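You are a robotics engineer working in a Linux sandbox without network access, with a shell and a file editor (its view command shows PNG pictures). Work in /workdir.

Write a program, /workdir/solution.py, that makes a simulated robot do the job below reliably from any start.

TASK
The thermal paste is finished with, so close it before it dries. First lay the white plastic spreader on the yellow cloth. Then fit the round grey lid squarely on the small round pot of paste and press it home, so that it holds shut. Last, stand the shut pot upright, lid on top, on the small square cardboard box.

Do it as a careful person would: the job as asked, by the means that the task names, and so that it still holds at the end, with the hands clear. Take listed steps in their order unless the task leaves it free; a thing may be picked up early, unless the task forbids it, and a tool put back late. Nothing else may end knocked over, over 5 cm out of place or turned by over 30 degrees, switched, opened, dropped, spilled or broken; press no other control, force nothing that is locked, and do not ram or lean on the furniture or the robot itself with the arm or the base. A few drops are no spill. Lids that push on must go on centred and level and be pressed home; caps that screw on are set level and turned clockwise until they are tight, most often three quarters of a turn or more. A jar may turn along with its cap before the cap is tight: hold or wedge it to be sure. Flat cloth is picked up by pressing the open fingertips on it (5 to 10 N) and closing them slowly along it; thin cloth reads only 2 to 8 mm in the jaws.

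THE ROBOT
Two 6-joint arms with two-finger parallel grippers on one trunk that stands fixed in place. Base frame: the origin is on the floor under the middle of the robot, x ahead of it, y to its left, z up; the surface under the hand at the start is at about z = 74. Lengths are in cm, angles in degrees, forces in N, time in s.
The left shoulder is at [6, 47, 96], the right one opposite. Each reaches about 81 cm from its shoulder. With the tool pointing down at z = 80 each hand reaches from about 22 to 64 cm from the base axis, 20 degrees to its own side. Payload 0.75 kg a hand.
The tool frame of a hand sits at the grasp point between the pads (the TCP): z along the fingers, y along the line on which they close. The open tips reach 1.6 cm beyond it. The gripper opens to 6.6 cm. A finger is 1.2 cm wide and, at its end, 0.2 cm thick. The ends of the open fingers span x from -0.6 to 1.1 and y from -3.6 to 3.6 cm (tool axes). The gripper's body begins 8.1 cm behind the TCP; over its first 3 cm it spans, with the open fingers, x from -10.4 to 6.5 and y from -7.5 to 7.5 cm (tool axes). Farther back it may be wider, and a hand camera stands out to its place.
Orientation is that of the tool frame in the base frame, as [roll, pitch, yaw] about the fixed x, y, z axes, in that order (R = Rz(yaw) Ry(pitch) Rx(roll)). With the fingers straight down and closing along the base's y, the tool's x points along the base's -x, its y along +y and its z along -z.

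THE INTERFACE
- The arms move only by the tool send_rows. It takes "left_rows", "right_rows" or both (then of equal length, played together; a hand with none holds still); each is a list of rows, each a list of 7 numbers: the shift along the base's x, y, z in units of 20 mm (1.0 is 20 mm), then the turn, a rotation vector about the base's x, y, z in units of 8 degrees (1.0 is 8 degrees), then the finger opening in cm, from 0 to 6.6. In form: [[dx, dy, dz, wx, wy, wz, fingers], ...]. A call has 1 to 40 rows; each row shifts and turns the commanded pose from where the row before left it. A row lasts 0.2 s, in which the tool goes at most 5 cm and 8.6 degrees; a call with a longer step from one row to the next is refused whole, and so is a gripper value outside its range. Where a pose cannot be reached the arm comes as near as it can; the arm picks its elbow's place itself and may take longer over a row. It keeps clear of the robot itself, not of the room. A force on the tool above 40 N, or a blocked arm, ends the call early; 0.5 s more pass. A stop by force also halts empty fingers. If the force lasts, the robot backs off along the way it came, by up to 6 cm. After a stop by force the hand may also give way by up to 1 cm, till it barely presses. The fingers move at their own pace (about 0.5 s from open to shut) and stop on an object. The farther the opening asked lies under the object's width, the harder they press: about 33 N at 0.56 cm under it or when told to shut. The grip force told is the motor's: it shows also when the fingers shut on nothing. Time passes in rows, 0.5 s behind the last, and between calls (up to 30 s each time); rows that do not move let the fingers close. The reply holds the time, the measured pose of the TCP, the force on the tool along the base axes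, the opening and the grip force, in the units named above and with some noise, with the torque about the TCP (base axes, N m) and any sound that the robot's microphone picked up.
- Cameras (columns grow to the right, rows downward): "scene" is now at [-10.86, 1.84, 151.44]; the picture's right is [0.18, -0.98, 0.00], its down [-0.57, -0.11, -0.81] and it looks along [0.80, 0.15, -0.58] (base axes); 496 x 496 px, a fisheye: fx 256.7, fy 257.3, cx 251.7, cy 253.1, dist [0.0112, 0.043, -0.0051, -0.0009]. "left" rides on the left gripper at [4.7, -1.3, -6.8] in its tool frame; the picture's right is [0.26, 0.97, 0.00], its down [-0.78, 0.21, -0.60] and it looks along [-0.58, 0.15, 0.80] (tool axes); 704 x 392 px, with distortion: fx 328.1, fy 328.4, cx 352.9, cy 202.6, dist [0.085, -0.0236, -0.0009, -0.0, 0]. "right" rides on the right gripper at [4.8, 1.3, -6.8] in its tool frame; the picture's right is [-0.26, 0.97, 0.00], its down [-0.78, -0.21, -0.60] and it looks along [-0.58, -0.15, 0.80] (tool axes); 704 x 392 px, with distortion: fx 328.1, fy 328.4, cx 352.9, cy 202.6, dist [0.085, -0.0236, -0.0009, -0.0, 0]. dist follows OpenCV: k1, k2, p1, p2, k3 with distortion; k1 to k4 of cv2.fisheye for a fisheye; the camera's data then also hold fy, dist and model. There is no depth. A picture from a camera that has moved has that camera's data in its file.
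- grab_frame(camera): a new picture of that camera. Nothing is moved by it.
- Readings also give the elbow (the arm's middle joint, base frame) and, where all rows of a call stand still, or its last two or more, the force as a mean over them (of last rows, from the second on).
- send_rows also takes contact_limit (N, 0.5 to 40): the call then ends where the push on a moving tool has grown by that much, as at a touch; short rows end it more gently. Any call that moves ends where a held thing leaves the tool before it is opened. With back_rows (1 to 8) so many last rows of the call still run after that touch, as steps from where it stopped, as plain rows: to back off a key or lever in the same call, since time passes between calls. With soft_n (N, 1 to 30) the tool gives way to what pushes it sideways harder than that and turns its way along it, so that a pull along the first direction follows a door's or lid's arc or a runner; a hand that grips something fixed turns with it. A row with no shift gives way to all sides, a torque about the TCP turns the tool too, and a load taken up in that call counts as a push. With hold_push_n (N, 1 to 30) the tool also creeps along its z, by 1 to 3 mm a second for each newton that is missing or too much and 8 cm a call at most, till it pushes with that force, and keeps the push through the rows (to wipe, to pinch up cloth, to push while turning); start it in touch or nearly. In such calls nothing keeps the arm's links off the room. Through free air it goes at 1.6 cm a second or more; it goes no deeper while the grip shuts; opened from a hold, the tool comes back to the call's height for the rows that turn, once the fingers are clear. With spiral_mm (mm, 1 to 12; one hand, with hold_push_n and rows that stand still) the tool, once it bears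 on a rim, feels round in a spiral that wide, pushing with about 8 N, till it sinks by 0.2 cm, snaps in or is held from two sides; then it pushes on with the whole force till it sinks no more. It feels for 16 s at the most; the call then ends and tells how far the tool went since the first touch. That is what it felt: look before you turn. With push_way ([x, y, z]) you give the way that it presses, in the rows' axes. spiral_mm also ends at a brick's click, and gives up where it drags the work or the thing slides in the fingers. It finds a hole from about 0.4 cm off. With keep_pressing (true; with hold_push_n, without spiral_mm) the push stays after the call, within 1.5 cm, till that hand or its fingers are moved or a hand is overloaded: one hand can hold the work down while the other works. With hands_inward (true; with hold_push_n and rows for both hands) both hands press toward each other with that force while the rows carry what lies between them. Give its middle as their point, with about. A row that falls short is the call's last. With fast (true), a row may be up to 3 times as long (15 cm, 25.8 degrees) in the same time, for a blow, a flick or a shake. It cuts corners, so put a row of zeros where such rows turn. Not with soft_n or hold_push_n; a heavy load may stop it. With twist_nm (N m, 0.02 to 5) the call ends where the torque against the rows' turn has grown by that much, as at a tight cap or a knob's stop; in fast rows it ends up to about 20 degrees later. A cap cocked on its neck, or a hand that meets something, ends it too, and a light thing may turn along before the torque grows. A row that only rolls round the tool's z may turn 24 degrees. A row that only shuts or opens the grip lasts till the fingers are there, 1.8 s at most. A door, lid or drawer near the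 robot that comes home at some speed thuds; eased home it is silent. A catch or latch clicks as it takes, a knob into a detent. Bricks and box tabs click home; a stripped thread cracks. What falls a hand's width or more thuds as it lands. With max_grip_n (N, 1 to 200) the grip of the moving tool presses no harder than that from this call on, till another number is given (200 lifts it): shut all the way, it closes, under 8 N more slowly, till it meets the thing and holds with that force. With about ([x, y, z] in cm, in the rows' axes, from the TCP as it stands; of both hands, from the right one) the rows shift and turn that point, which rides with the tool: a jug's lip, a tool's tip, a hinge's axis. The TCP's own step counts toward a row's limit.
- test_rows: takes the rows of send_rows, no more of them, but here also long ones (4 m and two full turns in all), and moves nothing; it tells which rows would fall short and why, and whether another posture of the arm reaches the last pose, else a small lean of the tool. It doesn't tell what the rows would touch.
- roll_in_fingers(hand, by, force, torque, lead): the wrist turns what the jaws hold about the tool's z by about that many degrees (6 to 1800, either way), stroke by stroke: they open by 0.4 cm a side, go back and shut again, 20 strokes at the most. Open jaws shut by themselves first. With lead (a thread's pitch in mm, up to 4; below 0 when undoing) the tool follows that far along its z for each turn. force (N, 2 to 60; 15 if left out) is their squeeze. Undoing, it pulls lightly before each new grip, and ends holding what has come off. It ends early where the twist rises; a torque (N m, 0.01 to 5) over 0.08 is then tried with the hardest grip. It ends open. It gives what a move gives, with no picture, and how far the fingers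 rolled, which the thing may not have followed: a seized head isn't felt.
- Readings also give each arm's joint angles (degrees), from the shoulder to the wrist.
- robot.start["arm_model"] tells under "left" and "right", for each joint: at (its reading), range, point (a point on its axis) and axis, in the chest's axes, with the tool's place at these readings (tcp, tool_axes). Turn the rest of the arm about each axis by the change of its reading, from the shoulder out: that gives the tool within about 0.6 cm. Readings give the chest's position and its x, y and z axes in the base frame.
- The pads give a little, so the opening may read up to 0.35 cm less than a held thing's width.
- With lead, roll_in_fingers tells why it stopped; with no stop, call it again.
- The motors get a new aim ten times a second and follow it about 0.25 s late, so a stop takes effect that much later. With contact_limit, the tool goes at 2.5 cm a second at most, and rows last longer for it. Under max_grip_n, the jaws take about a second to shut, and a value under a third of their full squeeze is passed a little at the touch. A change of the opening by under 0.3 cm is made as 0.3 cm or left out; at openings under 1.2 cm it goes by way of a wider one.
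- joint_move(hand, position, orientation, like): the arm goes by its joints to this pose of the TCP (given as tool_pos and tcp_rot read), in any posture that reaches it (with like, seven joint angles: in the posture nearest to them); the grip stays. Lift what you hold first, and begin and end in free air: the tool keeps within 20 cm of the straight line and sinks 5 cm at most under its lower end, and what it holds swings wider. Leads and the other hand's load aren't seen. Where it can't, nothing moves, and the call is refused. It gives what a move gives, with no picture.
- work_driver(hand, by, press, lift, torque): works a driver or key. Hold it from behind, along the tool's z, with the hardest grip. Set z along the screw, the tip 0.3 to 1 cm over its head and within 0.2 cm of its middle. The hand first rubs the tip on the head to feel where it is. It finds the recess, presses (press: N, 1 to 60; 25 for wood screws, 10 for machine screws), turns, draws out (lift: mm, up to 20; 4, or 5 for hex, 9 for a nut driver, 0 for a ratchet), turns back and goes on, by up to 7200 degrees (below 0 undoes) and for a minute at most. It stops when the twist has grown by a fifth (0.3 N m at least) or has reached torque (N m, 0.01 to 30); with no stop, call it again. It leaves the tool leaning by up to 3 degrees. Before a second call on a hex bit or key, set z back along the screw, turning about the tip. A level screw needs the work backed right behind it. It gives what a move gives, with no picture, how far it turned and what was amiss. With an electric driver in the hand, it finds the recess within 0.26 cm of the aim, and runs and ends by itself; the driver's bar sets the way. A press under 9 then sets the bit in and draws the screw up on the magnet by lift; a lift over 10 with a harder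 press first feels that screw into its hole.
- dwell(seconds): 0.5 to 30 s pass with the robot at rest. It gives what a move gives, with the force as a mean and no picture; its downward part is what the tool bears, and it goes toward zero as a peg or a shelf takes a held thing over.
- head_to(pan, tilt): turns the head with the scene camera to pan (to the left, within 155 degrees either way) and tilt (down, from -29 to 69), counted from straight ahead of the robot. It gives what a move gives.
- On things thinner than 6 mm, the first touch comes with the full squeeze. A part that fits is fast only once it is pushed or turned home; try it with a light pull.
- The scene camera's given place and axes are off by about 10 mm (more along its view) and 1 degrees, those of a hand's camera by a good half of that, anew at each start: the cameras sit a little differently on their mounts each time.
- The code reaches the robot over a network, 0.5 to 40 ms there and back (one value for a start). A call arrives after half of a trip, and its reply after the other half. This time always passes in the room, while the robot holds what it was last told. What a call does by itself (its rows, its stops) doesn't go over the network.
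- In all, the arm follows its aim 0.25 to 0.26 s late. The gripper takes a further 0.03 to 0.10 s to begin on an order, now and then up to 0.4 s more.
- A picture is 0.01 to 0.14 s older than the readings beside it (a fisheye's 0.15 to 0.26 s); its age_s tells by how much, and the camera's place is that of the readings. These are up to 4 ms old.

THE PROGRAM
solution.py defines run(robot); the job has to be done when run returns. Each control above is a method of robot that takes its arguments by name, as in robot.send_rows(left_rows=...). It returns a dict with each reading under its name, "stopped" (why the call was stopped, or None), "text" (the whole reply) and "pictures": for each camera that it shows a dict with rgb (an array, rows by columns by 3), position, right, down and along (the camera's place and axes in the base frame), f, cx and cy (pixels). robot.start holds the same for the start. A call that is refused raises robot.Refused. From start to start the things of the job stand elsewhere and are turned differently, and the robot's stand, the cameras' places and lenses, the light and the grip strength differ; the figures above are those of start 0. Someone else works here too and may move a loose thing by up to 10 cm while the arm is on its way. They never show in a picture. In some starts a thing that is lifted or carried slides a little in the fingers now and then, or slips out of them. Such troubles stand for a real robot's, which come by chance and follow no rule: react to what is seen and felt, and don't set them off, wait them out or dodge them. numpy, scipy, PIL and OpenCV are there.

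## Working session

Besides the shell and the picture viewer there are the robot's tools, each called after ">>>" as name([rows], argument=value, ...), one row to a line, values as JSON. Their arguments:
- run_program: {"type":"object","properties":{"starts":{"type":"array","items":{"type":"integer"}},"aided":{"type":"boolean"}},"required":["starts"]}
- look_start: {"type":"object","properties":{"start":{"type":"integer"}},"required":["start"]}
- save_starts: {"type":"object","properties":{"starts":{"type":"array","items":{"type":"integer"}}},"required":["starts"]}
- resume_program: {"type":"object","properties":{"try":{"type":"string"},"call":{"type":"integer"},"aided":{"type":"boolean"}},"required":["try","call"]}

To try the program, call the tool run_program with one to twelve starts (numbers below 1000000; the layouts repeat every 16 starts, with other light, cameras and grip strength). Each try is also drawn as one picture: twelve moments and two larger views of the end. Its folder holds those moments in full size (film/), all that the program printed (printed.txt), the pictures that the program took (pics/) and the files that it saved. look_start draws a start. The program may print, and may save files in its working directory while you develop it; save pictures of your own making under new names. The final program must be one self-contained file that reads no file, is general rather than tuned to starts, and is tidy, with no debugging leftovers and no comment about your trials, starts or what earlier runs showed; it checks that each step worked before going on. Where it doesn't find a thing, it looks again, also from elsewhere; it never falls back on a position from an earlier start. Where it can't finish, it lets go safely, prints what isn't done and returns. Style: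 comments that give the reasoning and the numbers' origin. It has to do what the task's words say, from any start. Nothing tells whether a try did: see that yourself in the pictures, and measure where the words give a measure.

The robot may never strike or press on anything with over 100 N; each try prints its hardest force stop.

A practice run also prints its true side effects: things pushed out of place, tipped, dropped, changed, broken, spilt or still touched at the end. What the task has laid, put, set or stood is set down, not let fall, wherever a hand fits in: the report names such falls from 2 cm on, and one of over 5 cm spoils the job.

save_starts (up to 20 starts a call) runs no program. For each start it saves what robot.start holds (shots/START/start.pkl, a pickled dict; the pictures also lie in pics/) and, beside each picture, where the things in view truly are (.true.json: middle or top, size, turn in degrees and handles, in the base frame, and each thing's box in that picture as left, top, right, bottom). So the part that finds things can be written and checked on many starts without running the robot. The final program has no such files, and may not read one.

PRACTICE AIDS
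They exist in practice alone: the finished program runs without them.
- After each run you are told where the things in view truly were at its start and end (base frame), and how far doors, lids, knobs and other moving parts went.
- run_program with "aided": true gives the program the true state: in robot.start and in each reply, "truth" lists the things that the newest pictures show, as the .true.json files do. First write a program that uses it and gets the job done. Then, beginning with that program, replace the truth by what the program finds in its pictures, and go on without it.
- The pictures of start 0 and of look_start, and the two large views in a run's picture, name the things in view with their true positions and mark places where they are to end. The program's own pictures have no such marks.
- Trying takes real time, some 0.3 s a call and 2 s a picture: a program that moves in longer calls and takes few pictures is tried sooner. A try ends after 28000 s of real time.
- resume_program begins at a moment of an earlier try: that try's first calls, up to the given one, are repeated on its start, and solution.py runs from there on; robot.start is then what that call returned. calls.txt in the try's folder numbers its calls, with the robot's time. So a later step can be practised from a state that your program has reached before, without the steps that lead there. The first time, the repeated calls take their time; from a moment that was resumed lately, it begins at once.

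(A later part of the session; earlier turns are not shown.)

```bash
cd /workdir; ls runs | tail -1; cat runs/$(ls runs | tail -1)/dbg.txt | cut -c1-230 | head -150
```

```text
011_start9
    0 == prepare 0
    6   pic 0
    6 == calibrate 0
   13   pic 1
   13   saw cloth [40.5  3.  74. ] yaw 0 slant 0.0 s 0.78 tilt [0. 0. 0.] Tcloth[40.5, 3.7, 74.1]
   13 choose [37.89 -0.6  79.02] [  7.25 -13.81  55.07] room 1.50
   22 calib [-0.15  0.55 -0.56 -0.46 -0.09  0.27] 1.00
   28   pic 2
   28   saw box [ 70.82 -30.31  82.6 ] yaw 5 slant 0.0 s 0.94 tilt [0. 0. 0.] Tbox[70.9, -30.5, 78.5]0
   28 == lay_spreader 0
   32   pic 3
   32   saw spreader [ 45.77 -14.15  74.11] yaw 56 slant 0.0 s 0.95 tilt [0. 0. 0.] Tspreader[45.8, -14.2, 74.2]0
   32 choose [ 45.44 -14.65  75.41] [ 4.92 -9.18 56.24] room 1.50
   34   pic 4
   34   saw spreader [ 45.62 -14.26  74.48] yaw 56 slant 0.0 s 0.97 tilt [0. 0. 0.] Tspreader[45.8, -14.2, 74.2]0
   35   pic 5
   35   saw spreader [ 45.68 -14.24  74.41] yaw 56 slant 0.0 s 0.78 tilt [0. 0. 0.] Tspreader[45.8, -14.2, 74.2]0
   39    feel [0.17 0.28 0.18] 5.70
   40    feel [-0.13  0.09  0.02] 5.80
   41    feel [0.08 0.18 0.25] 9.60
   42    feel [0.18 0.29 0.47] 8.70
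   45  gripped spreader 0.69 [ 45.42 -14.32  75.81] Tspreader[45.6, -14.0, 74.3]0
   49   pic 6
   49   saw cloth [40.17  3.83 74.  ] yaw 0 slant 0.0 s 0.30 tilt [0. 0. 0.] Tcloth[40.5, 3.7, 74.1]
   49 choose [39.61  3.   75.8 ] [ 4.89 -9.19 55.95] room 1.50
   53    feel [-0.1  -0.15  0.  ] 7.00
   54    feel [-0.08 -0.19  0.24] 4.60
   55    feel [ 0.01 -0.05  0.46] 7.50
   65   pic 7
   65   saw spreader [39.75  3.22 73.86] yaw 56 slant 0.0 s 1.00 tilt [0. 0. 0.] Tspreader[39.6, 3.0, 74.4]0
   65 around 1.00 18
   65 == shut_pot 0
   68   pic 8
   68   saw pot [ 37.87 -26.1   76.32] yaw 0 slant 0.0 s 0.95 tilt [ 0.81 -1.97  0.  ] Tpot[37.6, -26.3, 74.9]0
   70   pic 9
   70   saw pot [ 37.87 -26.2   76.21] yaw 0 slant 0.0 s 0.96 tilt [ 0.57 -2.09  0.01] Tpot[37.6, -26.3, 74.9]0
   72   pic 10
   72   saw lid [ 46.18 -29.08  74.7 ] yaw 0 slant 0.0 s 1.00 tilt [-0.94 -0.91  0.03] Tlid[46.0, -29.0, 74.3]0
   72 choose [ 45.86 -29.22  75.65] [  3.15 -14.78  23.9 ] room 1.50
   74   pic 11
   74   saw lid [ 46.32 -28.92  74.75] yaw 0 slant 0.0 s 1.00 tilt [ 0.47 -1.06  0.01] Tlid[46.0, -29.0, 74.3]0
   75   pic 12
   75   saw lid [ 46.35 -28.93  74.72] yaw 0 slant 0.0 s 1.00 tilt [ 0.6  -1.28  0.01] Tlid[46.0, -29.0, 74.3]0
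   76    feel [ 0.07 -0.01  0.02] 5.80
   77    feel [-0.13 -0.01 -0.02] 8.20
   78    feel [-0.08  0.04  0.2 ] 14.50
   79    feel [-0.03  0.05  0.4 ] 18.50
   80    feel [0.01 0.06 0.64] 23.30
   83  gripped lid 4.14 [ 46.   -28.91  75.74] Tlid[45.9, -28.8, 74.4]0
   84   pic 13
   84   held lid [-0.02  0.01  1.06] normal [0.01 0.01 1.  ] s 0.87 54
   87   pic 14
   87   held lid [-0.01 -0.    1.04] normal [0.14 0.09 0.99] s 0.80 55
   87   pot below [ 37.86 -26.22  76.1 ] s 0.98 101 lid off [0.11 0.01 2.75] tilt [0.08 9.39 0.  ] Tpot[37.6, -26.3, 74.9]0 Tlid[38.1, -25.9, 79.5]9
   88   pic 15
   88   held lid [-0.01  0.    1.03] normal [0.15 0.1  0.98] s 0.83 54
   88   pot below [ 37.83 -26.19  76.12] s 0.92 76 lid off [-0.16  0.13  1.13] tilt [ 0.05 10.29  0.  ] Tpot[37.6, -26.3, 74.9]0 Tlid[37.8, -26.0, 77.8]10
   89    inch [ 0.15 -0.01 -0.3 ] -> [ 0.06 -0.07 -0.04]
   90    inch [ 0.06 -0.07 -0.3 ] -> [-0.03  0.04  0.04]
   91    inch [-0.03  0.04 -0.22] -> [ 0.03 -0.04 -0.04]
   92    inch [ 0.03 -0.04 -0.04] -> [ 0.02  0.07 -0.  ]
   93    inch [ 0.02  0.07 -0.  ] -> [0.05 0.02 0.02]
   93   pic 16
   93   held lid [-0.02  0.    1.05] normal [0.14 0.1  0.98] s 0.83 54
   93   pot below [ 37.84 -26.24  76.09] s 0.87 70 lid off [-0.07  0.08  0.29] tilt [-0.66  9.96  0.  ] Tpot[37.6, -26.3, 74.9]0 Tlid[37.9, -26.0, 77.0]10
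   94    inch [ 0.05 -0.03 -0.3 ] -> [-0.08  0.11  0.08]
   95    inch [-0.08  0.11 -0.25] -> [-0.   -0.01 -0.01]
   95   pic 17
   95   held lid [-0.02  0.    1.05] normal [0.14 0.11 0.99] s 0.80 54
   95   pot below [ 37.88 -26.22  76.13] s 0.85 59 lid off [-0.02  0.02 -0.35] tilt [-0.82  9.88  0.  ] Tpot[37.6, -26.3, 74.9]0 Tlid[38.0, -26.0, 76.4]10
   96    inch [-0.7  -0.45  0.  ] -> [-0.15  0.02  0.09]
   96   pic 18
   96   held lid [-0.02  0.    1.05] normal [0.16 0.13 0.98] s 0.76 54
   96   pot below [ 37.6  -26.45  76.  ] s 1.00 23 lid off [-0.44 -0.01 -0.31] tilt [-1.04 11.93  0.  ] Tpot[37.3, -26.5, 74.9]0 Tlid[37.4, -26.5, 76.3]12
   99 released Tpot[37.4, -26.5, 74.9]0 Tlid[37.4, -26.5, 76.0]0
   99   pic 19
   99   saw shut [ 37.67 -26.43  76.39] yaw 0 slant 0.4 s 0.94 tilt [ 0.6  -1.28  0.01] Tshut[37.4, -26.5, 76.0]0
  102    feel [ 0.16  0.16 -0.07] 4.30
  102    feel [0.08 0.07 0.07] -7.70
  103    feel [0.14 0.1  0.11] 14.10
  104    feel [0.16 0.11 0.32] 16.40
  105 HEARD heard: snap
  105    feel [0.15 0.09 0.44] 18.20
  106    feel [0.19 0.11 0.66] 23.90
  108    press [ 37.86 -26.32  77.84] [2.66 2.64 3.62] []
  110    press [ 37.87 -26.32  77.84] [2.43 2.15 9.14] []
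  111    press [ 37.86 -26.32  77.84] [ 1.92  2.09 10.65] []
  112    press [ 37.86 -26.32  77.84] [-3.68 -1.02 11.63] []
  113    press [ 37.87 -26.33  77.84] [ 3.6   3.68 14.94] []
  114    press [ 37.87 -26.32  77.84] [ 2.93  2.04 17.72] []
  115    press [ 37.87 -26.34  77.83] [ 5.33  4.29 20.4 ] []
  116    press [ 37.87 -26.34  77.83] [ 6.11  4.16 22.27] []
  117    press [ 37.86 -26.35  77.83] [ 7.55  4.6  22.34] []
  118    press [ 37.86 -26.36  77.83] [ 6.34  4.48 27.63] []
  120    press [ 37.86 -26.36  77.83] [10.98  6.87 30.33] []
  121    press [ 37.85 -26.37  77.83] [ 1.41  2.11 28.52] []
  122    press [ 37.86 -26.36  77.85] [12.23  8.52 34.06] []
  123    press [ 37.85 -26.36  77.85] [10.1   7.36 37.04] []
  125 pressed [] Tpot[36.1, -24.9, 74.9]0 Tlid[36.1, -24.9, 75.8]0
  125   pic 20
  125   saw shut [ 36.3  -24.82  76.25] yaw 0 slant 0.4 s 0.93 tilt [ 0.6  -1.28  0.01] Tshut[36.1, -24.9, 75.8]0
  125 TROUBLE the pot with its lid is not where it was
  125 == shut_pot 1
  129   pic 21
  129   no pot at [ 38.83 -27.    75.8 ]
  132   pic 22
  137   pic 23
  137   no pot at [ 37.33 -25.67  75.8 ]
  141   pic 24
  141   no pot at [ 72.17 -46.    75.8 ]
  145   pic 25
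  145   no pot at [ 35. -30.  74.]
  147   pic 26
  147   no pot at [ 35. -14.  74.]
  149   pic 27
  149   no pot at [35.  2. 74.]
  151   pic 28
  151   no pot at [50. -5. 74.]
  153   pic 29
  153   no pot at [ 52. -22.  74.]
  155   pic 30
  155   no pot at [ 52. -38.  74.]
  158   pic 31
  158   no pot at [ 66. -22.  74.]
  160   pic 32
  160   no pot at [ 66. -38.  74.]
  160 TROUBLE the pot was not found
  160 == shut_pot 2
  165   pic 33
  165   no pot at [ 37.33 -25.67  75.8 ]
  168   pic 34
  173   pic 35
  173   no pot at [ 37.33 -25.67  75.8 ]
  177   pic 36
  177   no pot at [ 72.17 -46.    75.8 ]
  181   pic 37
  181   no pot at [ 35. -30.  74.]
  183   pic 38
  183   no pot at [ 35. -14.  74.]
  185   pic 39
  185   no pot at [35.  2. 74.]
  187   pic 40
  187   no pot at [50. -5. 74.]
  189   pic 41
  189   no pot at [ 52. -22.  74.]
  191   pic 42
  191   no pot at [ 52. -38.  74.]
  194   pic 43
  194   no pot at [ 66. -22.  74.]
  196   pic 44
```

```bash
cd /workdir && ls -la . src dev runs && cat build.sh && cat src/a_base.py src/d_arm.py
```

```text
.:
total 100
drwxr-xr-x  9 agent agent  4096 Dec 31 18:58 .
drwxr-xr-x 22 root  root   4096 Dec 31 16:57 ..
drwxr-xr-x  2 agent agent  4096 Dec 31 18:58 __pycache__
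-rwxr-xr-x  1 agent agent   215 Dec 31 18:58 build.sh
drwxr-xr-x  2 agent agent  4096 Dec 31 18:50 dev
drwxr-xr-x  2 agent agent  4096 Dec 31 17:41 pics
drwxr-xr-x 13 agent agent  4096 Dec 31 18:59 runs
drwxr-xr-x 34 agent agent  4096 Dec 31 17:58 shots
-rw-r--r--  1 agent agent 59351 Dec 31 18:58 solution.py
drwxr-xr-x  2 agent agent  4096 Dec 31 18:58 src
drwxr-xr-x  3 agent agent  4096 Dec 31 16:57 start0

dev:
total 104
drwxr-xr-x 2 agent agent 4096 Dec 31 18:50 .
drwxr-xr-x 9 agent agent 4096 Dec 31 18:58 ..
-rw-r--r-- 1 agent agent 5530 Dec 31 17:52 arm.py
-rw-r--r-- 1 agent agent 1035 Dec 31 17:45 cam.py
-rw-r--r-- 1 agent agent 1419 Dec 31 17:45 circ.py
-rw-r--r-- 1 agent agent 1291 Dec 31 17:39 e1.py
-rw-r--r-- 1 agent agent 1880 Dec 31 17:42 e2.py
-rw-r--r-- 1 agent agent  492 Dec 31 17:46 e3.py
-rw-r--r-- 1 agent agent 1966 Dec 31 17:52 e4.py
-rw-r--r-- 1 agent agent 1960 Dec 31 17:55 e5.py
-rw-r--r-- 1 agent agent 2180 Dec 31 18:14 e6.py
-rw-r--r-- 1 agent agent  707 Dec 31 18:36 e7.py
-rw-r--r-- 1 agent agent 1715 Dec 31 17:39 explore_lib.py
-rw-r--r-- 1 agent agent 1216 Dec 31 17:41 kin.py
-rw-r--r-- 1 agent agent  776 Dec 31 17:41 mont.py
-rw-r--r-- 1 agent agent  226 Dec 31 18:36 off.py
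-rw-r--r-- 1 agent agent  923 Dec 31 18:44 t1.py
-rw-r--r-- 1 agent agent  684 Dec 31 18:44 t2.py
-rw-r--r-- 1 agent agent  815 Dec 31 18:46 t3.py
-rw-r--r-- 1 agent agent 1524 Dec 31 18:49 t4.py
-rw-r--r-- 1 agent agent 1136 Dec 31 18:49 t5.py
-rw-r--r-- 1 agent agent  321 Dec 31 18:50 t6.py
-rw-r--r-- 1 agent agent 3049 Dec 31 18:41 v1.py
-rw-r--r-- 1 agent agent 1412 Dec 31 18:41 v2.py
-rw-r--r-- 1 agent agent  864 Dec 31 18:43 v3.py

runs:
total 52
drwxr-xr-x 13 agent agent 4096 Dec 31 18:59 .
drwxr-xr-x  9 agent agent 4096 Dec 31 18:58 ..
drwxr-xr-x  4 agent agent 4096 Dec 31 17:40 002_start2
drwxr-xr-x  4 agent agent 4096 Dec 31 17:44 003_start5
drwxr-xr-x  4 agent agent 4096 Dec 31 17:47 004_start5
drwxr-xr-x  4 agent agent 4096 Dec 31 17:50 005_start5
drwxr-xr-x  4 agent agent 4096 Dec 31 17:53 006_start5
drwxr-xr-x  4 agent agent 4096 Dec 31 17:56 007_start16
drwxr-xr-x  4 agent agent 4096 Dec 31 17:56 007_start17
drwxr-xr-x  4 agent agent 4096 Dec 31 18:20 009_start6
drwxr-xr-x  4 agent agent 4096 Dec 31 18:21 009_start9
drwxr-xr-x  3 agent agent 4096 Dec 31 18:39 010_start9
drwxr-xr-x  4 agent agent 4096 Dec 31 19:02 011_start9

src:
total 80
drwxr-xr-x 2 agent agent  4096 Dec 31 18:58 .
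drwxr-xr-x 9 agent agent  4096 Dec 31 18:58 ..
-rw-r--r-- 1 agent agent  2690 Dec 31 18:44 a_base.py
-rw-r--r-- 1 agent agent 13020 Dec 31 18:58 b_vision.py
-rw-r--r-- 1 agent agent  9542 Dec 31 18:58 c_find.py
-rw-r--r-- 1 agent agent 10691 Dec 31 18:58 d_arm.py
-rw-r--r-- 1 agent agent 22165 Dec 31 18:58 e_job.py
-rw-r--r-- 1 agent agent  1243 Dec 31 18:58 z_dbg.py
#!/bin/bash
cd /workdir
if [ "$1" = final ]; then cat src/[a-e]_*.py | grep -v '#DBG$' > solution.py; else cat src/[a-e]_*.py src/z_dbg.py $2 > solution.py; fi
python3 -m py_compile solution.py && wc -l solution.py
"""Put the spreader on the cloth, shut the pot of paste and stand it on the box.

Lengths are in cm, angles in degrees, forces in N; places are in the base frame unless said otherwise.

The right arm does all the work. Its soft joints stick and jump by a millimetre or two and its readings
are some millimetres off, so every thing is measured against the fingertips in the hand camera's picture
just before it is touched, heights are found by touch, and the lid is centred by its own skirt.
"""
import copy
from dataclasses import dataclass

import cv2
import numpy as np
from scipy.optimize import least_squares
from scipy.spatial.transform import Rotation

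UP = np.array([0.0, 0.0, 1.0])
TABLE = 74.0                                    # height of the desk, from the task
SHOULDER = np.array([6.0, -47.0, 96.0])         # the right one, from the task
TIP = 1.6                                       # the fingertips reach this far beyond the TCP
WORK_AREA = np.array([[15.0, -55.0], [84.0, 28.0]])     # the part of the desk about the right arm's reach

# Measured sizes of the things. The radii are the mean ones of their faceted outlines.
LID_RADIUS, LID_HEIGHT = 2.09, 0.7
POT_RADIUS, POT_BORE, POT_HEIGHT = 1.89, 1.71, 1.8
SHUT_HEIGHT = 2.15                              # pot and lid, when the lid is home
BOX_SIDE, BOX_HEIGHT = 12.0, 9.0
CLOTH_SIDE = 15.5
SPREADER_HEIGHT = 0.5
SPREADER_SHAPE = np.array([[-4.1, -0.4], [1.9, -0.4], [1.9, -0.8], [4.1, -0.8],
                           [4.1, 0.8], [1.9, 0.8], [1.9, 0.4], [-4.1, 0.4]])


class Trouble(Exception):
    """A step did not go as planned; it is worth trying again from a fresh look."""


def turn(vector):
    return Rotation.from_rotvec(vector, degrees=True).as_matrix()


def turn_vector(rotation):
    return Rotation.from_matrix(rotation).as_rotvec(degrees=True)


def turn_onto(a, b):
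    """The shortest rotation that takes direction a to direction b."""
    return Rotation.align_vectors([b], [a])[0].as_matrix()


def unit(v):
    return v / np.linalg.norm(v, axis=-1, keepdims=True)


def slant(normal):
    return np.degrees(np.arccos(np.clip(normal[2], -1, 1)))


def heading(yaw):
    return turn([0, 0, yaw])[:, 0]


def bearing(place):
    """The yaw of the upright plane in which the right arm works when its hand is at this place."""
    return np.degrees(np.arctan2(place[1] - SHOULDER[1], place[0] - SHOULDER[0]))


def pointing(yaw, lean=0.0):
    """Tool axes with the fingers down, leant so that they point towards yaw; they close across yaw."""
    return turn([0, 0, yaw]) @ turn([0, -lean, 0]) @ np.diag([-1.0, 1.0, -1.0])


def at_height(place, z):
    return np.array([place[0], place[1], z])


# ---------------------------------------------------------------------------------------------- moving

JOINTS = [0, 1, 3, 4, 5, 6]                     # of the seven in the readings; the third is fixed
WAIST, LIFT, WRIST = 0, 1, 4                    # among the six: turn about the upright, shoulder, wrist pitch
# Measured on these arms: how far a joint's command leads before its friction lets go (degrees), and its
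# stiffness (N m per degree). The leads differ with posture and are corrected after each move.
FRICTION_LEAD = np.array([0.12, 1.1, 0.45, 0.2, 0.3, 0.2])
STIFFNESS = np.array([1.0, 4.6, 4.0, 0.2, 0.65, 0.2])


class Chain:
    """An arm's kinematics, from the model that the robot gives."""

    def __init__(self, start, side):
        model, chest = start["arm_model"][side], np.array(start["chest position"])
        self.rest, self.limits = np.array(model["at"])[JOINTS], np.array(model["range"])[JOINTS]
        self.points, self.axes = np.array(model["point"])[JOINTS] + chest, unit(np.array(model["axis"])[JOINTS])
        self.tcp = np.array(model["tcp"]) + chest
        self.tool = Rotation.from_matrix(np.array(model["tool_axes"]).T).as_matrix()

    def forward(self, joints):
        """The TCP, the tool's axes, and the Jacobian (cm and radians per radian)."""
        rotation, shift, axes, points = np.eye(3), np.zeros(3), [], []
        for axis, point, own in zip(self.axes, self.points, turn(self.axes * (joints - self.rest)[:, None])):
            axes.append(rotation @ axis)
            points.append(rotation @ point + shift)
            shift, rotation = shift + rotation @ (point - own @ point), rotation @ own
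        tcp = rotation @ self.tcp + shift
        return tcp, rotation @ self.tool, np.vstack([np.cross(axes, tcp - points).T, np.transpose(axes)])

    def pose(self, joints):
        return self.forward(joints)[:2]

    def inverse(self, place, axes, joints):
        """The joints for a pose, near the given ones. The damping keeps a straight wrist or arm from flailing."""
        joints = np.array(joints, float)
        weight = np.array([1, 1, 1, 20, 20, 20])            # a radian counts as the 20 cm from wrist to TCP
        for _ in range(40):
            tcp, tool, jacobian = self.forward(joints)
            jacobian = jacobian * weight[:, None]
            miss = np.r_[place - tcp, np.radians(turn_vector(axes @ tool.T))] * weight
            step = np.degrees(np.linalg.solve(jacobian.T @ jacobian + 0.5 * np.eye(6), jacobian.T @ miss))
            joints += step * 20 / max(20, abs(step).max())
            if abs(step).max() < 2e-3:
                break
        return joints

    def reaches(self, place, axes):
        """Whether the pose is in reach with the elbow still bent and the wrist clear of its singular straight."""
        spin = (np.degrees(np.arctan2(-axes[0, 1], axes[1, 1])) - bearing(place) + 180) % 360 - 180
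        joints = self.inverse(place, axes, [bearing(place), 20, 100, 0, 45, -spin])
        inside = (joints > self.limits[:, 0] + 10).all() and (joints < self.limits[:, 1] - 10).all()
        return inside and joints[2] > 22 and abs(joints[WRIST]) > 7 and np.linalg.norm(self.pose(joints)[0] - place) < 0.1


class Arm:
    """One arm. The rows are worked out in joint space, so that each joint's friction can be allowed for."""

    def __init__(self, robot, side):
        self.robot, self.side, self.chain = robot, side, Chain(robot.start, side)
        self.heard = []
        self.take(robot.start)
        self.command, self.fingers = (self.place, self.axes), 6.6
        self.lead = {1: FRICTION_LEAD.copy(), -1: -FRICTION_LEAD}

    def take(self, reply):
        side = self.side
        self.place, self.opening = np.array(reply[side + "_tool_pos"]), reply[side + "_grip_width"]
        self.axes = Rotation.from_euler("xyz", reply[side + "_tcp_rot"], degrees=True).as_matrix()
        self.force = np.array(reply.get(side + "_mean force", reply[side + "_wrist_force"]))
        # The pose is read more finely than the joint angles are.
        self.joints = self.chain.inverse(self.place, self.axes, np.array(reply[side + "_joint angles"])[JOINTS])
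        self.heard += [line for line in reply["text"].splitlines() if line.startswith("heard")]
        see(self, reply)  #DBG

    def present_lead(self):
        return self.chain.inverse(*self.command, self.joints) - self.joints

    def slack(self):
        """The lead at which no joint is about to move."""
        return (self.lead[1] + self.lead[-1]) / 2

    def row(self, start, end, parts=1):
        shift, rotation = end[0] - start[0], turn_vector(end[1] @ start[1].T)
        return [float(v) for v in (*(shift / 2 / parts), *(rotation / 8 / parts), self.fingers)]

    def send(self, poses, rests=1):
        """Command these poses in turn, then rest. A call that the robot stops raises Trouble."""
        rows = []
        for pose in poses:
            whole = self.row(self.command, pose)
            # A row may go 5 cm and 8.6 degrees.
            parts = int(np.ceil(max(np.linalg.norm(whole[:3]) / 2.45, np.linalg.norm(whole[3:6]) / 1.05, 1)))
            rows += [self.row(self.command, pose, parts)] * parts
            self.command = pose
        rows += [[0.0] * 6 + [self.fingers]] * rests
        for first in range(0, len(rows), 40):
            reply = self.robot.send_rows(**{self.side + "_rows": rows[first:first + 40]})
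            self.take(reply)
            if reply["stopped"]:
                self.command = (self.place, self.axes)
                raise Trouble(reply["stopped"])

    def body_allows(self, place, axes):
        reply = self.robot.test_rows(**{self.side + "_rows": [self.row(self.command, (place, axes))]})
        return "fall short" not in reply["text"]

    def move(self, place, axes, stride=3.0, rests=2, learn=True):
        """Go in a straight line, stride cm a row; each joint's command leads by what its friction takes."""
        shift, rotation = place - self.place, turn_vector(axes @ self.axes.T)
        count = int(np.ceil(max(np.linalg.norm(shift) / stride, np.linalg.norm(rotation) / 7, 1)))
        joints = turned_at = self.joints
        lead, way, poses = self.present_lead(), np.zeros(6), []
        for part in np.arange(1, count + 1) / count:
            joints = self.chain.inverse(self.place + part * shift, turn(part * rotation) @ self.axes, joints)
            moving = abs(joints - turned_at) > [0.03, 0.03, 0.03, 0.1, 0.08, 0.3]       # above the readings' noise
            way, turned_at = np.where(moving, np.sign(joints - turned_at), way), np.where(moving, joints, turned_at)
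            lead = np.where(way > 0, self.lead[1], np.where(way < 0, self.lead[-1], lead))
            poses.append(self.chain.pose(joints + lead))
        self.send(poses, rests)
        if learn:
            for joint, left in enumerate(self.present_lead()):
                if way[joint]:
                    # Part of a change is the arm's sag, which counts both ways. No friction changes by over a degree.
                    change = np.clip(left - self.lead[way[joint]][joint], -1, 1)
                    self.lead[way[joint]][joint] += change
                    self.lead[-way[joint]][joint] += 0.3 * change

    def inch(self, place, slop=(0.03, 0.08, 0.06)):
        """A step of millimetres by waist, shoulder and wrist alone, with the other joints slack.

        The shoulder only ever lowers the hand, since turning it back shakes the wrist loose. slop is the miss
        (sideways, in height, in reach) for which the joint that would mend it is left alone.
        """
        used = [WAIST, LIFT, WRIST]
        jacobian = np.radians(self.chain.forward(self.joints)[2][:3, used])
        miss = place - self.place
        wanted = np.linalg.solve(jacobian, miss)
        if wanted[1] * -jacobian[2, 1] < slop[1]:
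            wanted[[0, 2]], wanted[1] = np.linalg.solve(jacobian[:2, [0, 2]], miss[:2]), 0
        wanted[[0, 2]] *= (abs(wanted) * np.linalg.norm(jacobian, axis=0) > slop)[[0, 2]]
        step = np.zeros(6)
        step[used] = wanted
        half = (self.lead[1] - self.lead[-1]) / 2
        resting = np.clip(self.present_lead(), self.slack() - 0.4 * half, self.slack() + 0.4 * half)
        resting[LIFT] = min(self.present_lead()[LIFT], self.slack()[LIFT] + 0.7 * half[LIFT])
        goal = self.joints + step
        self.send([self.chain.pose(goal + np.where(step > 0, self.lead[1], np.where(step < 0, self.lead[-1], resting)))])
        for joint in used:
            if step[joint]:
                way = np.sign(step[joint])
                self.lead[way][joint] += np.clip(0.7 * (goal - self.joints)[joint], -0.3, 0.3)
                self.lead[-way][joint] = way * min(way * self.lead[-way][joint], way * self.lead[way][joint] - 0.05)
        dbg('   inch', miss, '->', place - self.place)  #DBG

    def feel_down(self, place, axes, beyond):
        """Sink straight towards place and up to beyond cm past it. True, and at rest, once something bears the hand.

        The force reading is mostly friction, but the height is read to 0.1 mm. A hand that stays 0.45 cm above
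        its aim and no longer follows it presses with 5 to 10 N.
        """
        aim = at_height(place, min(self.place[2], place[2] + 0.5))
        while aim[2] > place[2] - beyond - 0.45:
            before, aim = self.place[2], aim - 0.22 * UP
            self.move(aim, axes, stride=0.5, rests=1, learn=False)
            dbg('   feel', self.place - aim, self.force[2])  #DBG
            if self.place[2] - aim[2] > 0.45 and before - self.place[2] < 0.08:
                self.relax()
                return True
        return False

    def relax(self):
        self.send([self.chain.pose(self.joints + self.slack())])

    def press(self, most, done):
        """Press straight down in steps of 3 N until done() or the reading reaches most.

        A command that simply lay lower would also push sideways, because the joints differ in stiffness; so each
        joint is wound up by just the torque that the force needs.
        """
        joints = self.joints + self.slack()
        for step in range(20):
            jacobian = self.chain.forward(self.joints)[2][:3] / 100
            joints = joints + jacobian.T @ (-(6 if step == 0 else 3) * UP) / STIFFNESS
            self.send([self.chain.pose(joints)], rests=2)
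            dbg('   press', self.place, self.force, self.heard)  #DBG
            if done() or self.force[2] > most:
                break

    def grip(self, opening):
        self.fingers = opening
        self.send([], rests=6)                  # 0.5 s of travel, and up to 0.5 s before the fingers begin
```

```bash
cd /workdir && cat src/e_job.py src/z_dbg.py
```

```text
# ---------------------------------------------------------------------------------------------- the job

NAMES = {"cloth": "cloth", "spreader": "spreader", "pot": "pot", "lid": "lid", "shut": "pot with its lid", "box": "box"}
HOOK_TILT = 10.0        # the lid's low side then dips by its skirt's depth, 0.35 cm, before the rest meets the rim


def hand_points(opening):
    """Points about 2 cm apart on the fingers and on the first of the gripper's body (from the task), in tool axes."""
    points = []
    for back in np.arange(0, 10, 1.6):
        for hand in (-1, 1):
            a, b, c, d = finger_corners(opening, hand, back)
            points += [p + (q - p) * t for p, q in ((a, b), (b, d), (d, c)) for t in (0, 0.33, 0.67, 1)]
    points = np.clip(points, [-11, -7.5, -9], [7, 7.5, 2])
    return np.vstack([points, np.mgrid[-10.4:6.5:9j, -7.5:7.5:8j, -11.1:-8.1:2j].reshape(3, -1).T])


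def viewpoint(place, axes, distance, angle=24.0):
    """The TCP from which the hand camera has place at this distance, this far off the tool's axis.
    At 24 degrees a thing shows whole, just above the fingertips."""
    camera = np.array([4.7, 1.3, -6.8])
    ray = unit(np.array([-np.tan(np.radians(angle)), -0.11, 1]))
    tcp = place - axes @ (camera + distance * ray)
    return np.maximum(tcp, [25, -np.inf, -np.inf])      # nearer than this the hand meets the robot's stand


class Job:
    def __init__(self, robot):
        self.robot, self.arm = robot, Arm(robot, "right")
        self.eye = HandCamera(robot, self.arm)
        self.known = {}                         # the latest Sight of each thing
        self.held = None                        # (kind, its Sight in tool axes, the TCP and axes where it was taken)

    # ---- getting about

    def axes(self):
        return self.eye.tilt @ self.arm.axes

    def go(self, place, axes=None, **how):
        self.arm.move(place, self.arm.axes if axes is None else self.eye.tilt.T @ axes, **how)

    def feel_down(self, place, axes, beyond):
        return self.arm.feel_down(place, self.eye.tilt.T @ axes, beyond)

    def room(self, place, axes, opening, spare=()):
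        """The least distance from the hand to the box and the pot, taken as blocks, but for those to spare."""
        points, least = place + hand_points(opening) @ axes.T, 10.0
        for kind, half in (("box", BOX_SIDE / 2), ("pot", POT_RADIUS), ("shut", LID_RADIUS)):
            if kind in self.known and kind not in spare:
                local = (points - self.known[kind].top) @ turn([0, 0, self.known[kind].yaw])
                least = min(least, np.c_[abs(local[:, :2]) - half, local[:, 2]].max(1).min())
        return least

    def travel(self, place, axes):
        """Go up, across and down, no higher than it takes: what slips then falls but little."""
        start, was = self.arm.place, self.axes()
        rotation = turn_vector(axes @ was.T)
        # At the lowest, the fingertips and what they hold pass a centimetre over the pot and the disks.
        for cruise in TABLE + TIP + np.array([3.8, 7, 11, 14]):
            a, b = (at_height(end, max(cruise, end[2])) for end in (start, place))
            way = [(a + t * (b - a), turn(t * rotation) @ was) for t in np.linspace(0, 1, 12)]
            if "box" in self.known and min(self.room(*pose, self.arm.opening) for pose in way) > 1.5:
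                break
        if np.linalg.norm((place - start)[:2]) > 2.5 or np.linalg.norm(rotation) > 20:
            if a[2] > start[2] + 0.3:
                self.go(a, stride=1.5, rests=0)
            if b[2] > place[2] + 0.3:
                self.go(b, axes, rests=0)
        self.go(place, axes, stride=2.0 if self.held else 3.0)

    def rise(self, height):
        self.go(self.arm.place + height * UP, stride=1.0)

    def choose(self, poses, opening, spare=()):
        """The first of these poses (TCP, axes, ...) that the arm reaches with room to spare, else the roomiest."""
        fair = []
        for pose in poses:
            if all(self.arm.chain.reaches(pose[0] + up * UP, pose[1]) for up in (0, 3)):
                room = min(self.room(pose[0] + up * UP, pose[1], opening, spare) for up in (0, 3, 6))
                fair.append((-min(room, 1.5), len(fair), pose))
        for room, _, pose in sorted(fair, key=lambda entry: entry[:2]):
            # The stand is tried a little nearer and lower, for what later looks may still change.
            if -room > 0.4 and self.arm.body_allows(pose[0] - [0.6, 0, 0.2], pose[1]):
                dbg('choose', pose[0], turn_vector(pose[1] @ pointing(0).T), 'room', -room)  #DBG
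                return pose
        raise Trouble("there is no way for the hand to get there")

    # ---- looking

    def look(self):
        """A picture from the hand; what the hand holds is masked, and measured anew if it is round."""
        view = self.eye.look()
        if self.held:
            kind, grasp, _ = self.held
            sight = Sight(view.tcp + view.tool @ grasp.top, view.tool @ grasp.normal)
            if kind == "spreader":
                block = np.mgrid[-5:5:2j, -1.2:1.2:2j, -0.7:0.3:2j].reshape(3, -1).T
                view.hide(sight.top + block @ (pointing(np.degrees(np.arctan2(-view.tool[0, 1], view.tool[1, 1]))) * [1, 1, -1]).T)
            else:
                sight, shown = seek_round(view, "lid", sight, spread=(0.5, 0.5, 0.5, 10.0))
                dbg('  held', kind, view.tool.T @ (sight.top - view.tcp), 'normal', sight.normal, 's', sight.support, shown)  #DBG
                if sight.support > 0.5:
                    grasp.top, grasp.normal = view.tool.T @ (sight.top - view.tcp), view.tool.T @ sight.normal
                view.held = sight = Sight(view.tcp + view.tool @ grasp.top, view.tool @ grasp.normal, 0.0, sight.support)
                depths = (0, LID_HEIGHT if kind == "lid" else SHUT_HEIGHT)
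                view.hide(np.vstack([circle(sight.top - d * sight.normal, sight.normal, LID_RADIUS)[:, :3] for d in depths]))
        return view

    def note(self, view, kind, sight):
        if kind in ("lid", "pot") and abs(sight.top[2] - TABLE - (LID_HEIGHT if kind == "lid" else POT_HEIGHT)) < 0.8:
            sight = self.eye.level_by(view, sight)
        self.known[kind] = sight
        dbg('  saw', kind, sight.top, 'yaw %.0f slant %.1f s %.2f' % (sight.yaw, slant(sight.normal), sight.support), 'tilt', turn_vector(self.eye.tilt), true(kind))  #DBG
        return sight

    def survey(self):
        """The head camera's picture, with the right arm drawn out of its way."""
        self.travel(np.array([30.0, -50.0, 104.0]), pointing(0))
        self.robot.head_to(pan=-15, tilt=55)
        self.robot.dwell(seconds=0.5)           # the fisheye's picture is up to 0.26 s old
        self.scene = View(self.robot.grab_frame(camera="scene")["pictures"]["scene"])
        keep(self.scene, None)  #DBG

    def places_to_look(self, kind):
        """Pairs (place, distance): where it last was, where the head camera suggests, then all over the desk."""
        near = 30 if kind in ("cloth", "box") else 19
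        if kind in self.known:
            yield self.known[kind].top, near
            yield self.known[kind].top, near + 11
        else:
            for sight in likely_places(self.scene, kind)[:1]:
                yield sight.top, near
        self.survey()
        for sight in likely_places(self.scene, kind)[:3]:
            yield sight.top, near
        for x, y in ((35, -30), (35, -14), (35, 2), (50, -5), (52, -22), (52, -38), (66, -22), (66, -38)):
            yield np.array([x, y, TABLE + BOX_HEIGHT * (kind == "box")], float), 32

    def find(self, kind):
        for place, distance in self.places_to_look(kind):
            # What the hand holds fills the picture's middle, so the search then uses its top.
            poses = [(viewpoint(place, axes, distance, 12 if self.held else 24), axes)
                     for axes in (pointing(bearing(place), lean) for lean in (0, 10, 20, 30, 40))]
            poses = [pose for pose in poses if self.arm.chain.reaches(*pose) and self.room(*pose, 6.6) > 2]
            if poses:
                self.travel(*poses[0])
                view = self.look()
                sight = recognise(view, kind, place)
                if sight:
                    return self.note(view, kind, sight)
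                dbg('  no', kind, 'at', place)  #DBG
        self.known.pop(kind, None)
        raise Trouble(f"the {NAMES[kind]} was not found")

    def check(self, kind, tolerance=2.0):
        """Measure a thing again from where the hand is; Trouble if it is no longer where it was."""
        view, was = self.look(), self.known[kind]
        sight = (kind != "cloth" and sharpen(view, kind, was)) or recognise(view, kind, was.top)
        if sight:
            sight = self.note(view, kind, sight)
        if not sight or np.linalg.norm((sight.top - was.top)[:2]) > tolerance:
            raise Trouble(f"the {NAMES[kind]} is not where it was")
        return sight

    # ---- taking and leaving

    def shut_on(self, kind, sight, width):
        """Shut the fingers on a thing and lift it clear."""
        taken = self.arm.place, self.axes()
        self.arm.grip(0)
        dbg(' gripped', kind, self.arm.opening, self.arm.place, true(kind))  #DBG
        if abs(self.arm.opening - width) > 0.4:             # the pads give by up to 0.35 cm
            raise Trouble(f"the fingers missed the {NAMES[kind]}")
        top = taken[1].T @ (sight.top - taken[0]) * [1, 0, 1]       # shutting centres it between the fingers
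        self.held = kind, Sight(top, taken[1].T @ sight.normal), taken
        self.known.pop(kind, None)
        self.last_held = self.arm.opening
        self.rise(2.0)

    def let_go(self, clearance=1.4):
        """Open just enough, so that the fingers sweep nothing aside, and lift off."""
        self.arm.grip(min(self.arm.opening + clearance, 6.6))
        if self.held:
            kind, grasp, _ = self.held
            self.known[kind] = Sight(self.arm.place + self.axes() @ grasp.top, UP)
        self.held = None
        self.rise(3.0)

    def recover(self):
        """Come to a state from which any step can begin: the hand empty, open and clear of everything."""
        if self.held and self.arm.opening > self.last_held - 0.35:
            place, axes = self.held[2]
            self.travel(place + 2.5 * UP, axes)
            self.feel_down(place, axes, 2.5)
        if self.held or self.arm.place[2] < TABLE + 5:
            if self.held:
                self.let_go()
            else:
                self.arm.grip(min(self.arm.opening + 1.0, 6.6))
                self.rise(3.0)
        self.arm.grip(6.6)

    # ---- the steps

    def prepare(self):
        """Clear the view, calibrate the hand camera, and find the box, the only tall thing in the way."""
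        Arm(self.robot, "left").move(np.array([28.0, 38.0, 105.0]), pointing(0))
        self.survey()

    def calibrate(self):
        """The dark fingertips stand out against the cloth, which shows where the camera truly sits."""
        cloth = self.find("cloth")
        poses = [pointing(bearing(cloth.top), lean) for lean in (15, 25, 35, 5)]
        self.travel(*self.choose([(viewpoint(cloth.top, axes, 15, 31), axes) for axes in poses], 6.6))
        shots = []
        for opening in (4.4, 2.0):
            self.arm.grip(opening)
            shots.append((self.eye.grab()[0], self.arm.opening))
        self.arm.grip(6.6)
        if not self.eye.calibrate(shots):
            raise Trouble("the fingertips did not show against the cloth")
        self.find("box")

    def lay_spreader(self):
        def grasp(sight, flip, lean, along):
            return at_height(sight.top + along * heading(sight.yaw), sight.top[2] - 0.3 + TIP), pointing(sight.yaw + flip, lean)

        def landing(cloth, lean, short):
            return at_height(cloth.top - short * heading(bearing(cloth.top)), TABLE + 0.2 + TIP), pointing(bearing(cloth.top), lean)

        cloth, spreader = self.known["cloth"], self.find("spreader")
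        # It is laid with the lean that it was taken with, so that lean has to reach the cloth's middle.
        # It balances 0.6 cm from its middle, towards the handle's end.
        ahead = 0 if np.cos(np.radians(spreader.yaw - bearing(spreader.top))) > 0 else 180
        leans = [lean for lean in (10, 15, 0, 20, 30) if self.arm.chain.reaches(landing(cloth, lean, 1)[0] + 3 * UP, landing(cloth, lean, 1)[1])]
        ways = [(flip, lean, along) for along in (-0.6, 0.8, -2.0) for flip in (ahead, ahead + 180) for lean in leans]
        place, axes, way = self.choose([(*grasp(spreader, *way), way) for way in ways], 2.8)
        self.travel(place + 5 * UP, axes)
        for height in (2.0, None):
            place, axes = grasp(self.check("spreader"), *way)
            if height:
                self.go(place + height * UP, axes)
        self.arm.grip(2.8)
        self.feel_down(place, axes, 1.0)
        self.shut_on("spreader", self.known["spreader"], 0.7)

        lean = way[1]
        place, axes = landing(cloth, lean, 0)
        self.travel(place - 7 * heading(bearing(place)) + 6 * UP, axes)
        try:
            cloth = self.check("cloth", 3.0)
        except Trouble:
            cloth = self.find("cloth")
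        place, axes = self.choose([landing(cloth, lean, short) for short in (0, 1, 2, 3)], 1.0)
        self.travel(place + 2 * UP, axes)
        if not self.feel_down(place, axes, 1.0):
            raise Trouble("the cloth was not felt")
        self.go(self.arm.place + 0.15 * UP)     # off the cloth, or the opening fingers would ruck it
        self.let_go()
        self.arm.grip(6.6)
        self.travel(viewpoint(cloth.top, axes, 24), axes)
        view = self.look()
        spreader = recognise(view, "spreader", cloth.top)
        if not spreader:
            raise Trouble("the spreader does not show on the cloth")
        self.note(view, "spreader", spreader)
        around = view.colours(patch(spreader, np.linspace(-4.8, 4.8, 9), [-1.5, 1.5]))
        dbg('around', is_yellow(around).mean(), len(around))  #DBG
        if is_yellow(around).mean() < 0.85:
            raise Trouble("the spreader lies partly off the cloth")

    def take_round(self, kind, ways, depth):
        """Take the lid or the shut pot, with the fingertips depth cm under its top or on the desk."""
        def grasp(sight, yaw, lean):
            axes = pointing(bearing(sight.top) + yaw, lean)
            # The middle of the lid's wall comes onto the tool's axis.
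            wall = sight.top - LID_HEIGHT / 2 * sight.normal
            return wall + axes[:, 2] * ((depth - LID_HEIGHT / 2) / -axes[2, 2] - TIP), axes

        place, axes, way = self.choose([(*grasp(self.known[kind], *way), way) for way in ways], 5.8, spare=[kind])
        self.arm.fingers = 6.6
        self.travel(place + (depth + 2.5) * UP, axes)
        place, axes = grasp(self.check(kind), *way)
        self.go(place + (depth + 0.5) * UP, axes)
        place, axes = grasp(self.check(kind), *way)
        self.arm.fingers = 5.8
        if place[2] - TIP < TABLE + 0.7 and kind == "lid":
            self.feel_down(place, axes, 0.6)
        else:
            self.go(place, axes, stride=0.6)
            self.arm.relax()
        self.shut_on(kind, self.known[kind], 2 * LID_RADIUS - 0.1)
        return way

    def seat_lid(self):
        """Get the lid's skirt over the pot's rim.

        The skirt clears the pot by about 0.6 mm, which is less than the wrist's jumps. So the lid is brought down
        tilted and too far out, until its low far side hangs behind the pot, and is then drawn in. The skirt catches
        the light pot and tows it into its own middle, and the lid, let go, drops level.
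        """
        pot = self.find("pot")
        axes = pointing(bearing(pot.top), 5)
        self.travel(viewpoint(pot.top, axes, 13), axes)
        pot = self.check("pot")
        self.find("lid")
        self.take_round("lid", [(yaw, lean) for yaw in (0, 30, -30, 60, -60, 90, -90) for lean in (15, 10, 25)], 0.6)
        self.look()

        out = heading(bearing(pot.top))
        side = np.cross(UP, out)
        tilted = turn(HOOK_TILT * side) @ UP

        def goal(pot, height):
            """The middle of the lid's top when the low side of its skirt is this high over the rim."""
            skirt = pot.top + 0.45 * out + (height + POT_RADIUS * np.sin(np.radians(HOOK_TILT))) * UP
            return skirt + LID_HEIGHT * tilted

        def levelled():
            grasp = self.held[1]
            axes = pointing(bearing(pot.top), 5)
            return turn_onto(axes @ grasp.normal, tilted) @ axes

        def pot_below(view):
            sight, shown = seek_round(view, "pot", pot, spread=(0.5, 0.5, 0.15, 0.3))
            dbg('  pot below', sight.top, 's', sight.support, shown, 'lid off', (view.held.top - goal(sight, 0)) @ np.array([out, side, UP]).T, 'tilt', turn_vector(turn_onto(UP, view.held.normal)) @ np.array([out, side, UP]).T, true('pot'), true('lid'))  #DBG
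            if sight.support < 0.55 or shown < 12:
                raise Trouble("the pot is not under the lid")
            return Sight(sight.top, UP)

        for height in (2.2, 1.0):
            axes = levelled()
            place = goal(pot, height) - axes @ self.held[1].top
            if height > 2:
                self.travel(place, axes)
            else:
                self.go(place, axes)
            view = self.look()
            pot = pot_below(view)
        for height in (0.3, -0.33):
            place = view.tcp + goal(pot, height) - view.held.top
            for _ in range(8):
                self.arm.inch(np.maximum(place, [-np.inf, -np.inf, self.arm.place[2] - 0.3]))
                miss = place - self.arm.place
                if miss[2] > -0.07 and (height < 0 or abs(miss @ side) < 0.04 and abs(miss @ out) < 0.15):
                    break
            view = self.look()
            pot = pot_below(view)
        place = self.arm.place - (DRAG + (view.held.top - goal(pot, 0)) @ out + 0.45) * out
        for _ in range(3):
            self.arm.inch(place, slop=(1, 1, 0.15))
            if (self.arm.place - place) @ out < 0.15:
                break
        view = self.look()
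        pot = pot_below(view)
        self.let_go()
        del self.known["pot"], self.known["lid"]
        self.known["shut"] = Sight(pot.top + (SHUT_HEIGHT - POT_HEIGHT + 0.2) * UP, UP)
        dbg('released', true('pot'), true('lid'))  #DBG
        self.check("shut")

    def press_lid(self):
        """Press on the lid with the two fingertips, 2 cm apart so that they keep it level, until it snaps."""
        lid = self.known["shut"]
        axes = pointing(bearing(lid.top), 0)
        place = lid.top + TIP * UP
        self.arm.fingers = 2.0
        self.go(place + 0.8 * UP, axes)
        if not self.feel_down(place, axes, 0.6):
            raise Trouble("the lid was not felt")
        self.arm.heard = []
        self.arm.press(35, lambda: any("snap" in line for line in self.arm.heard))
        self.arm.relax()
        self.arm.fingers = 6.6
        self.rise(3.0)
        dbg('pressed', self.arm.heard, true('pot'), true('lid'))  #DBG
        self.check("shut")
        if not self.arm.heard:
            raise Trouble("the lid did not snap")

    def shut_pot(self):
        self.seat_lid()
        self.press_lid()

    def stand_pot(self):
        box, depth = self.known["box"], SHUT_HEIGHT - 0.6

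        def landing(box, lean, short):
            axes = pointing(bearing(box.top), lean)
            wall = box.top - short * heading(bearing(box.top)) + (SHUT_HEIGHT - LID_HEIGHT / 2) * UP
            return wall + axes[:, 2] * ((depth - LID_HEIGHT / 2) / -axes[2, 2] - TIP), axes

        leans = [lean for short in (0, 1.5, 2.5) for lean in (10, 15, 20, 5, 25, 0, 30, 40, 50)
                 if self.arm.chain.reaches(landing(box, lean, short)[0] + 2.5 * UP, landing(box, lean, short)[1])]
        leans = list(dict.fromkeys(leans))
        _, lean = self.take_round("shut", [(yaw, lean) for yaw in (0, 30, -30, 60, -60, 90, -90) for lean in leans], depth)
        self.look()
        place, axes = landing(box, lean, 0)
        self.travel(place - 4 * heading(bearing(place)) + 5 * UP, axes)
        try:
            box = self.check("box")
        except Trouble:
            box = self.find("box")
        grasp = self.held[1]
        poses = []
        for short in (0, 1, 2, 2.5):
            axes = pointing(bearing(box.top), lean)
            axes = turn_onto(axes @ grasp.normal, UP) @ axes
            poses.append((box.top - short * heading(bearing(box.top)) + SHUT_HEIGHT * UP - axes @ grasp.top, axes))
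        place, axes = self.choose(poses, 4.2, spare=["box"])
        self.go(place + 1.8 * UP, axes, stride=1.5)
        if not self.feel_down(place, axes, 1.2):
            raise Trouble("the box was not felt")
        self.let_go()
        self.arm.fingers = 6.6
        self.travel(viewpoint(self.known["shut"].top, axes, 19), axes)
        view = self.look()
        lid, shown = seek_round(view, "lid", self.known["shut"])
        dbg('final', lid.top, slant(lid.normal), lid.support, true('pot'), true('lid'))  #DBG


DRAG = 0.4


def run(robot):
    job = Job(robot)
    steps = [(job.prepare, "the desk is not surveyed"),
             (job.calibrate, "the hand camera is not calibrated"),
             (job.lay_spreader, "the spreader is not on the cloth"),
             (job.shut_pot, "the pot is not shut"),
             (job.stand_pot, "the pot is not on the box")]
    for number, (step, _) in enumerate(steps):
        for attempt in range(3):
            try:
                dbg('==', step.__name__, attempt)  #DBG
                if attempt:
                    job.recover()
                step()
                break
            except (Trouble, robot.Refused) as trouble:
                print(f"{step.__name__}: {trouble}")
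                dbg('TROUBLE', trouble)  #DBG
        else:
            job.recover()
            print("Not done: " + "; ".join(lack for _, lack in steps[max(number, 2):]))
            return
    print("Done.")


import pickle, traceback
np.set_printoptions(precision=2, suppress=True, linewidth=200)
_f = open('dbg.txt', 'w'); _S = {'t': 0, 'truth': [], 'views': [], 'n': 0}
def dbg(*a):
    _f.write('%5.0f ' % _S['t'] + ' '.join('%.2f' % x if isinstance(x, float) else str(x) for x in a) + '\n'); _f.flush()
def see(arm, reply):
    _S['t'] = reply['clock']; _S['truth'] = reply.get('truth', [])
    if reply.get('stopped'): dbg('STOP', reply['stopped'])
    for l in reply['text'].splitlines():
        if l.startswith('heard'): dbg('HEARD', l)
def true(kind):
    n = {'spreader': 'paste spreader', 'pot': 'pot of', 'lid': 'lid of', 'shut': 'lid of', 'box': 'boxed', 'cloth': 'yellow lint'}[kind]
    for t in _S['truth']:
        if t['name'].startswith(n): return 'T%s%s%s' % (kind, t['centre'], t.get('tilt', ''))
    return ''
def keep(view, eye):
    d = {k: v for k, v in vars(view).items() if k not in ('tone', 'rgb')}; d['rgb'] = view.rgb.astype(np.uint8); d['t'] = _S['t']
    _S['views'].append(d); dbg('  pic', len(_S['views']) - 1)
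_run = run
def run(robot):
    try: _run(robot)
    except Exception:
        dbg(traceback.format_exc()); raise
    finally:
        if KEEP: pickle.dump(_S['views'], open('views.pkl', 'wb'))
KEEP = True
```

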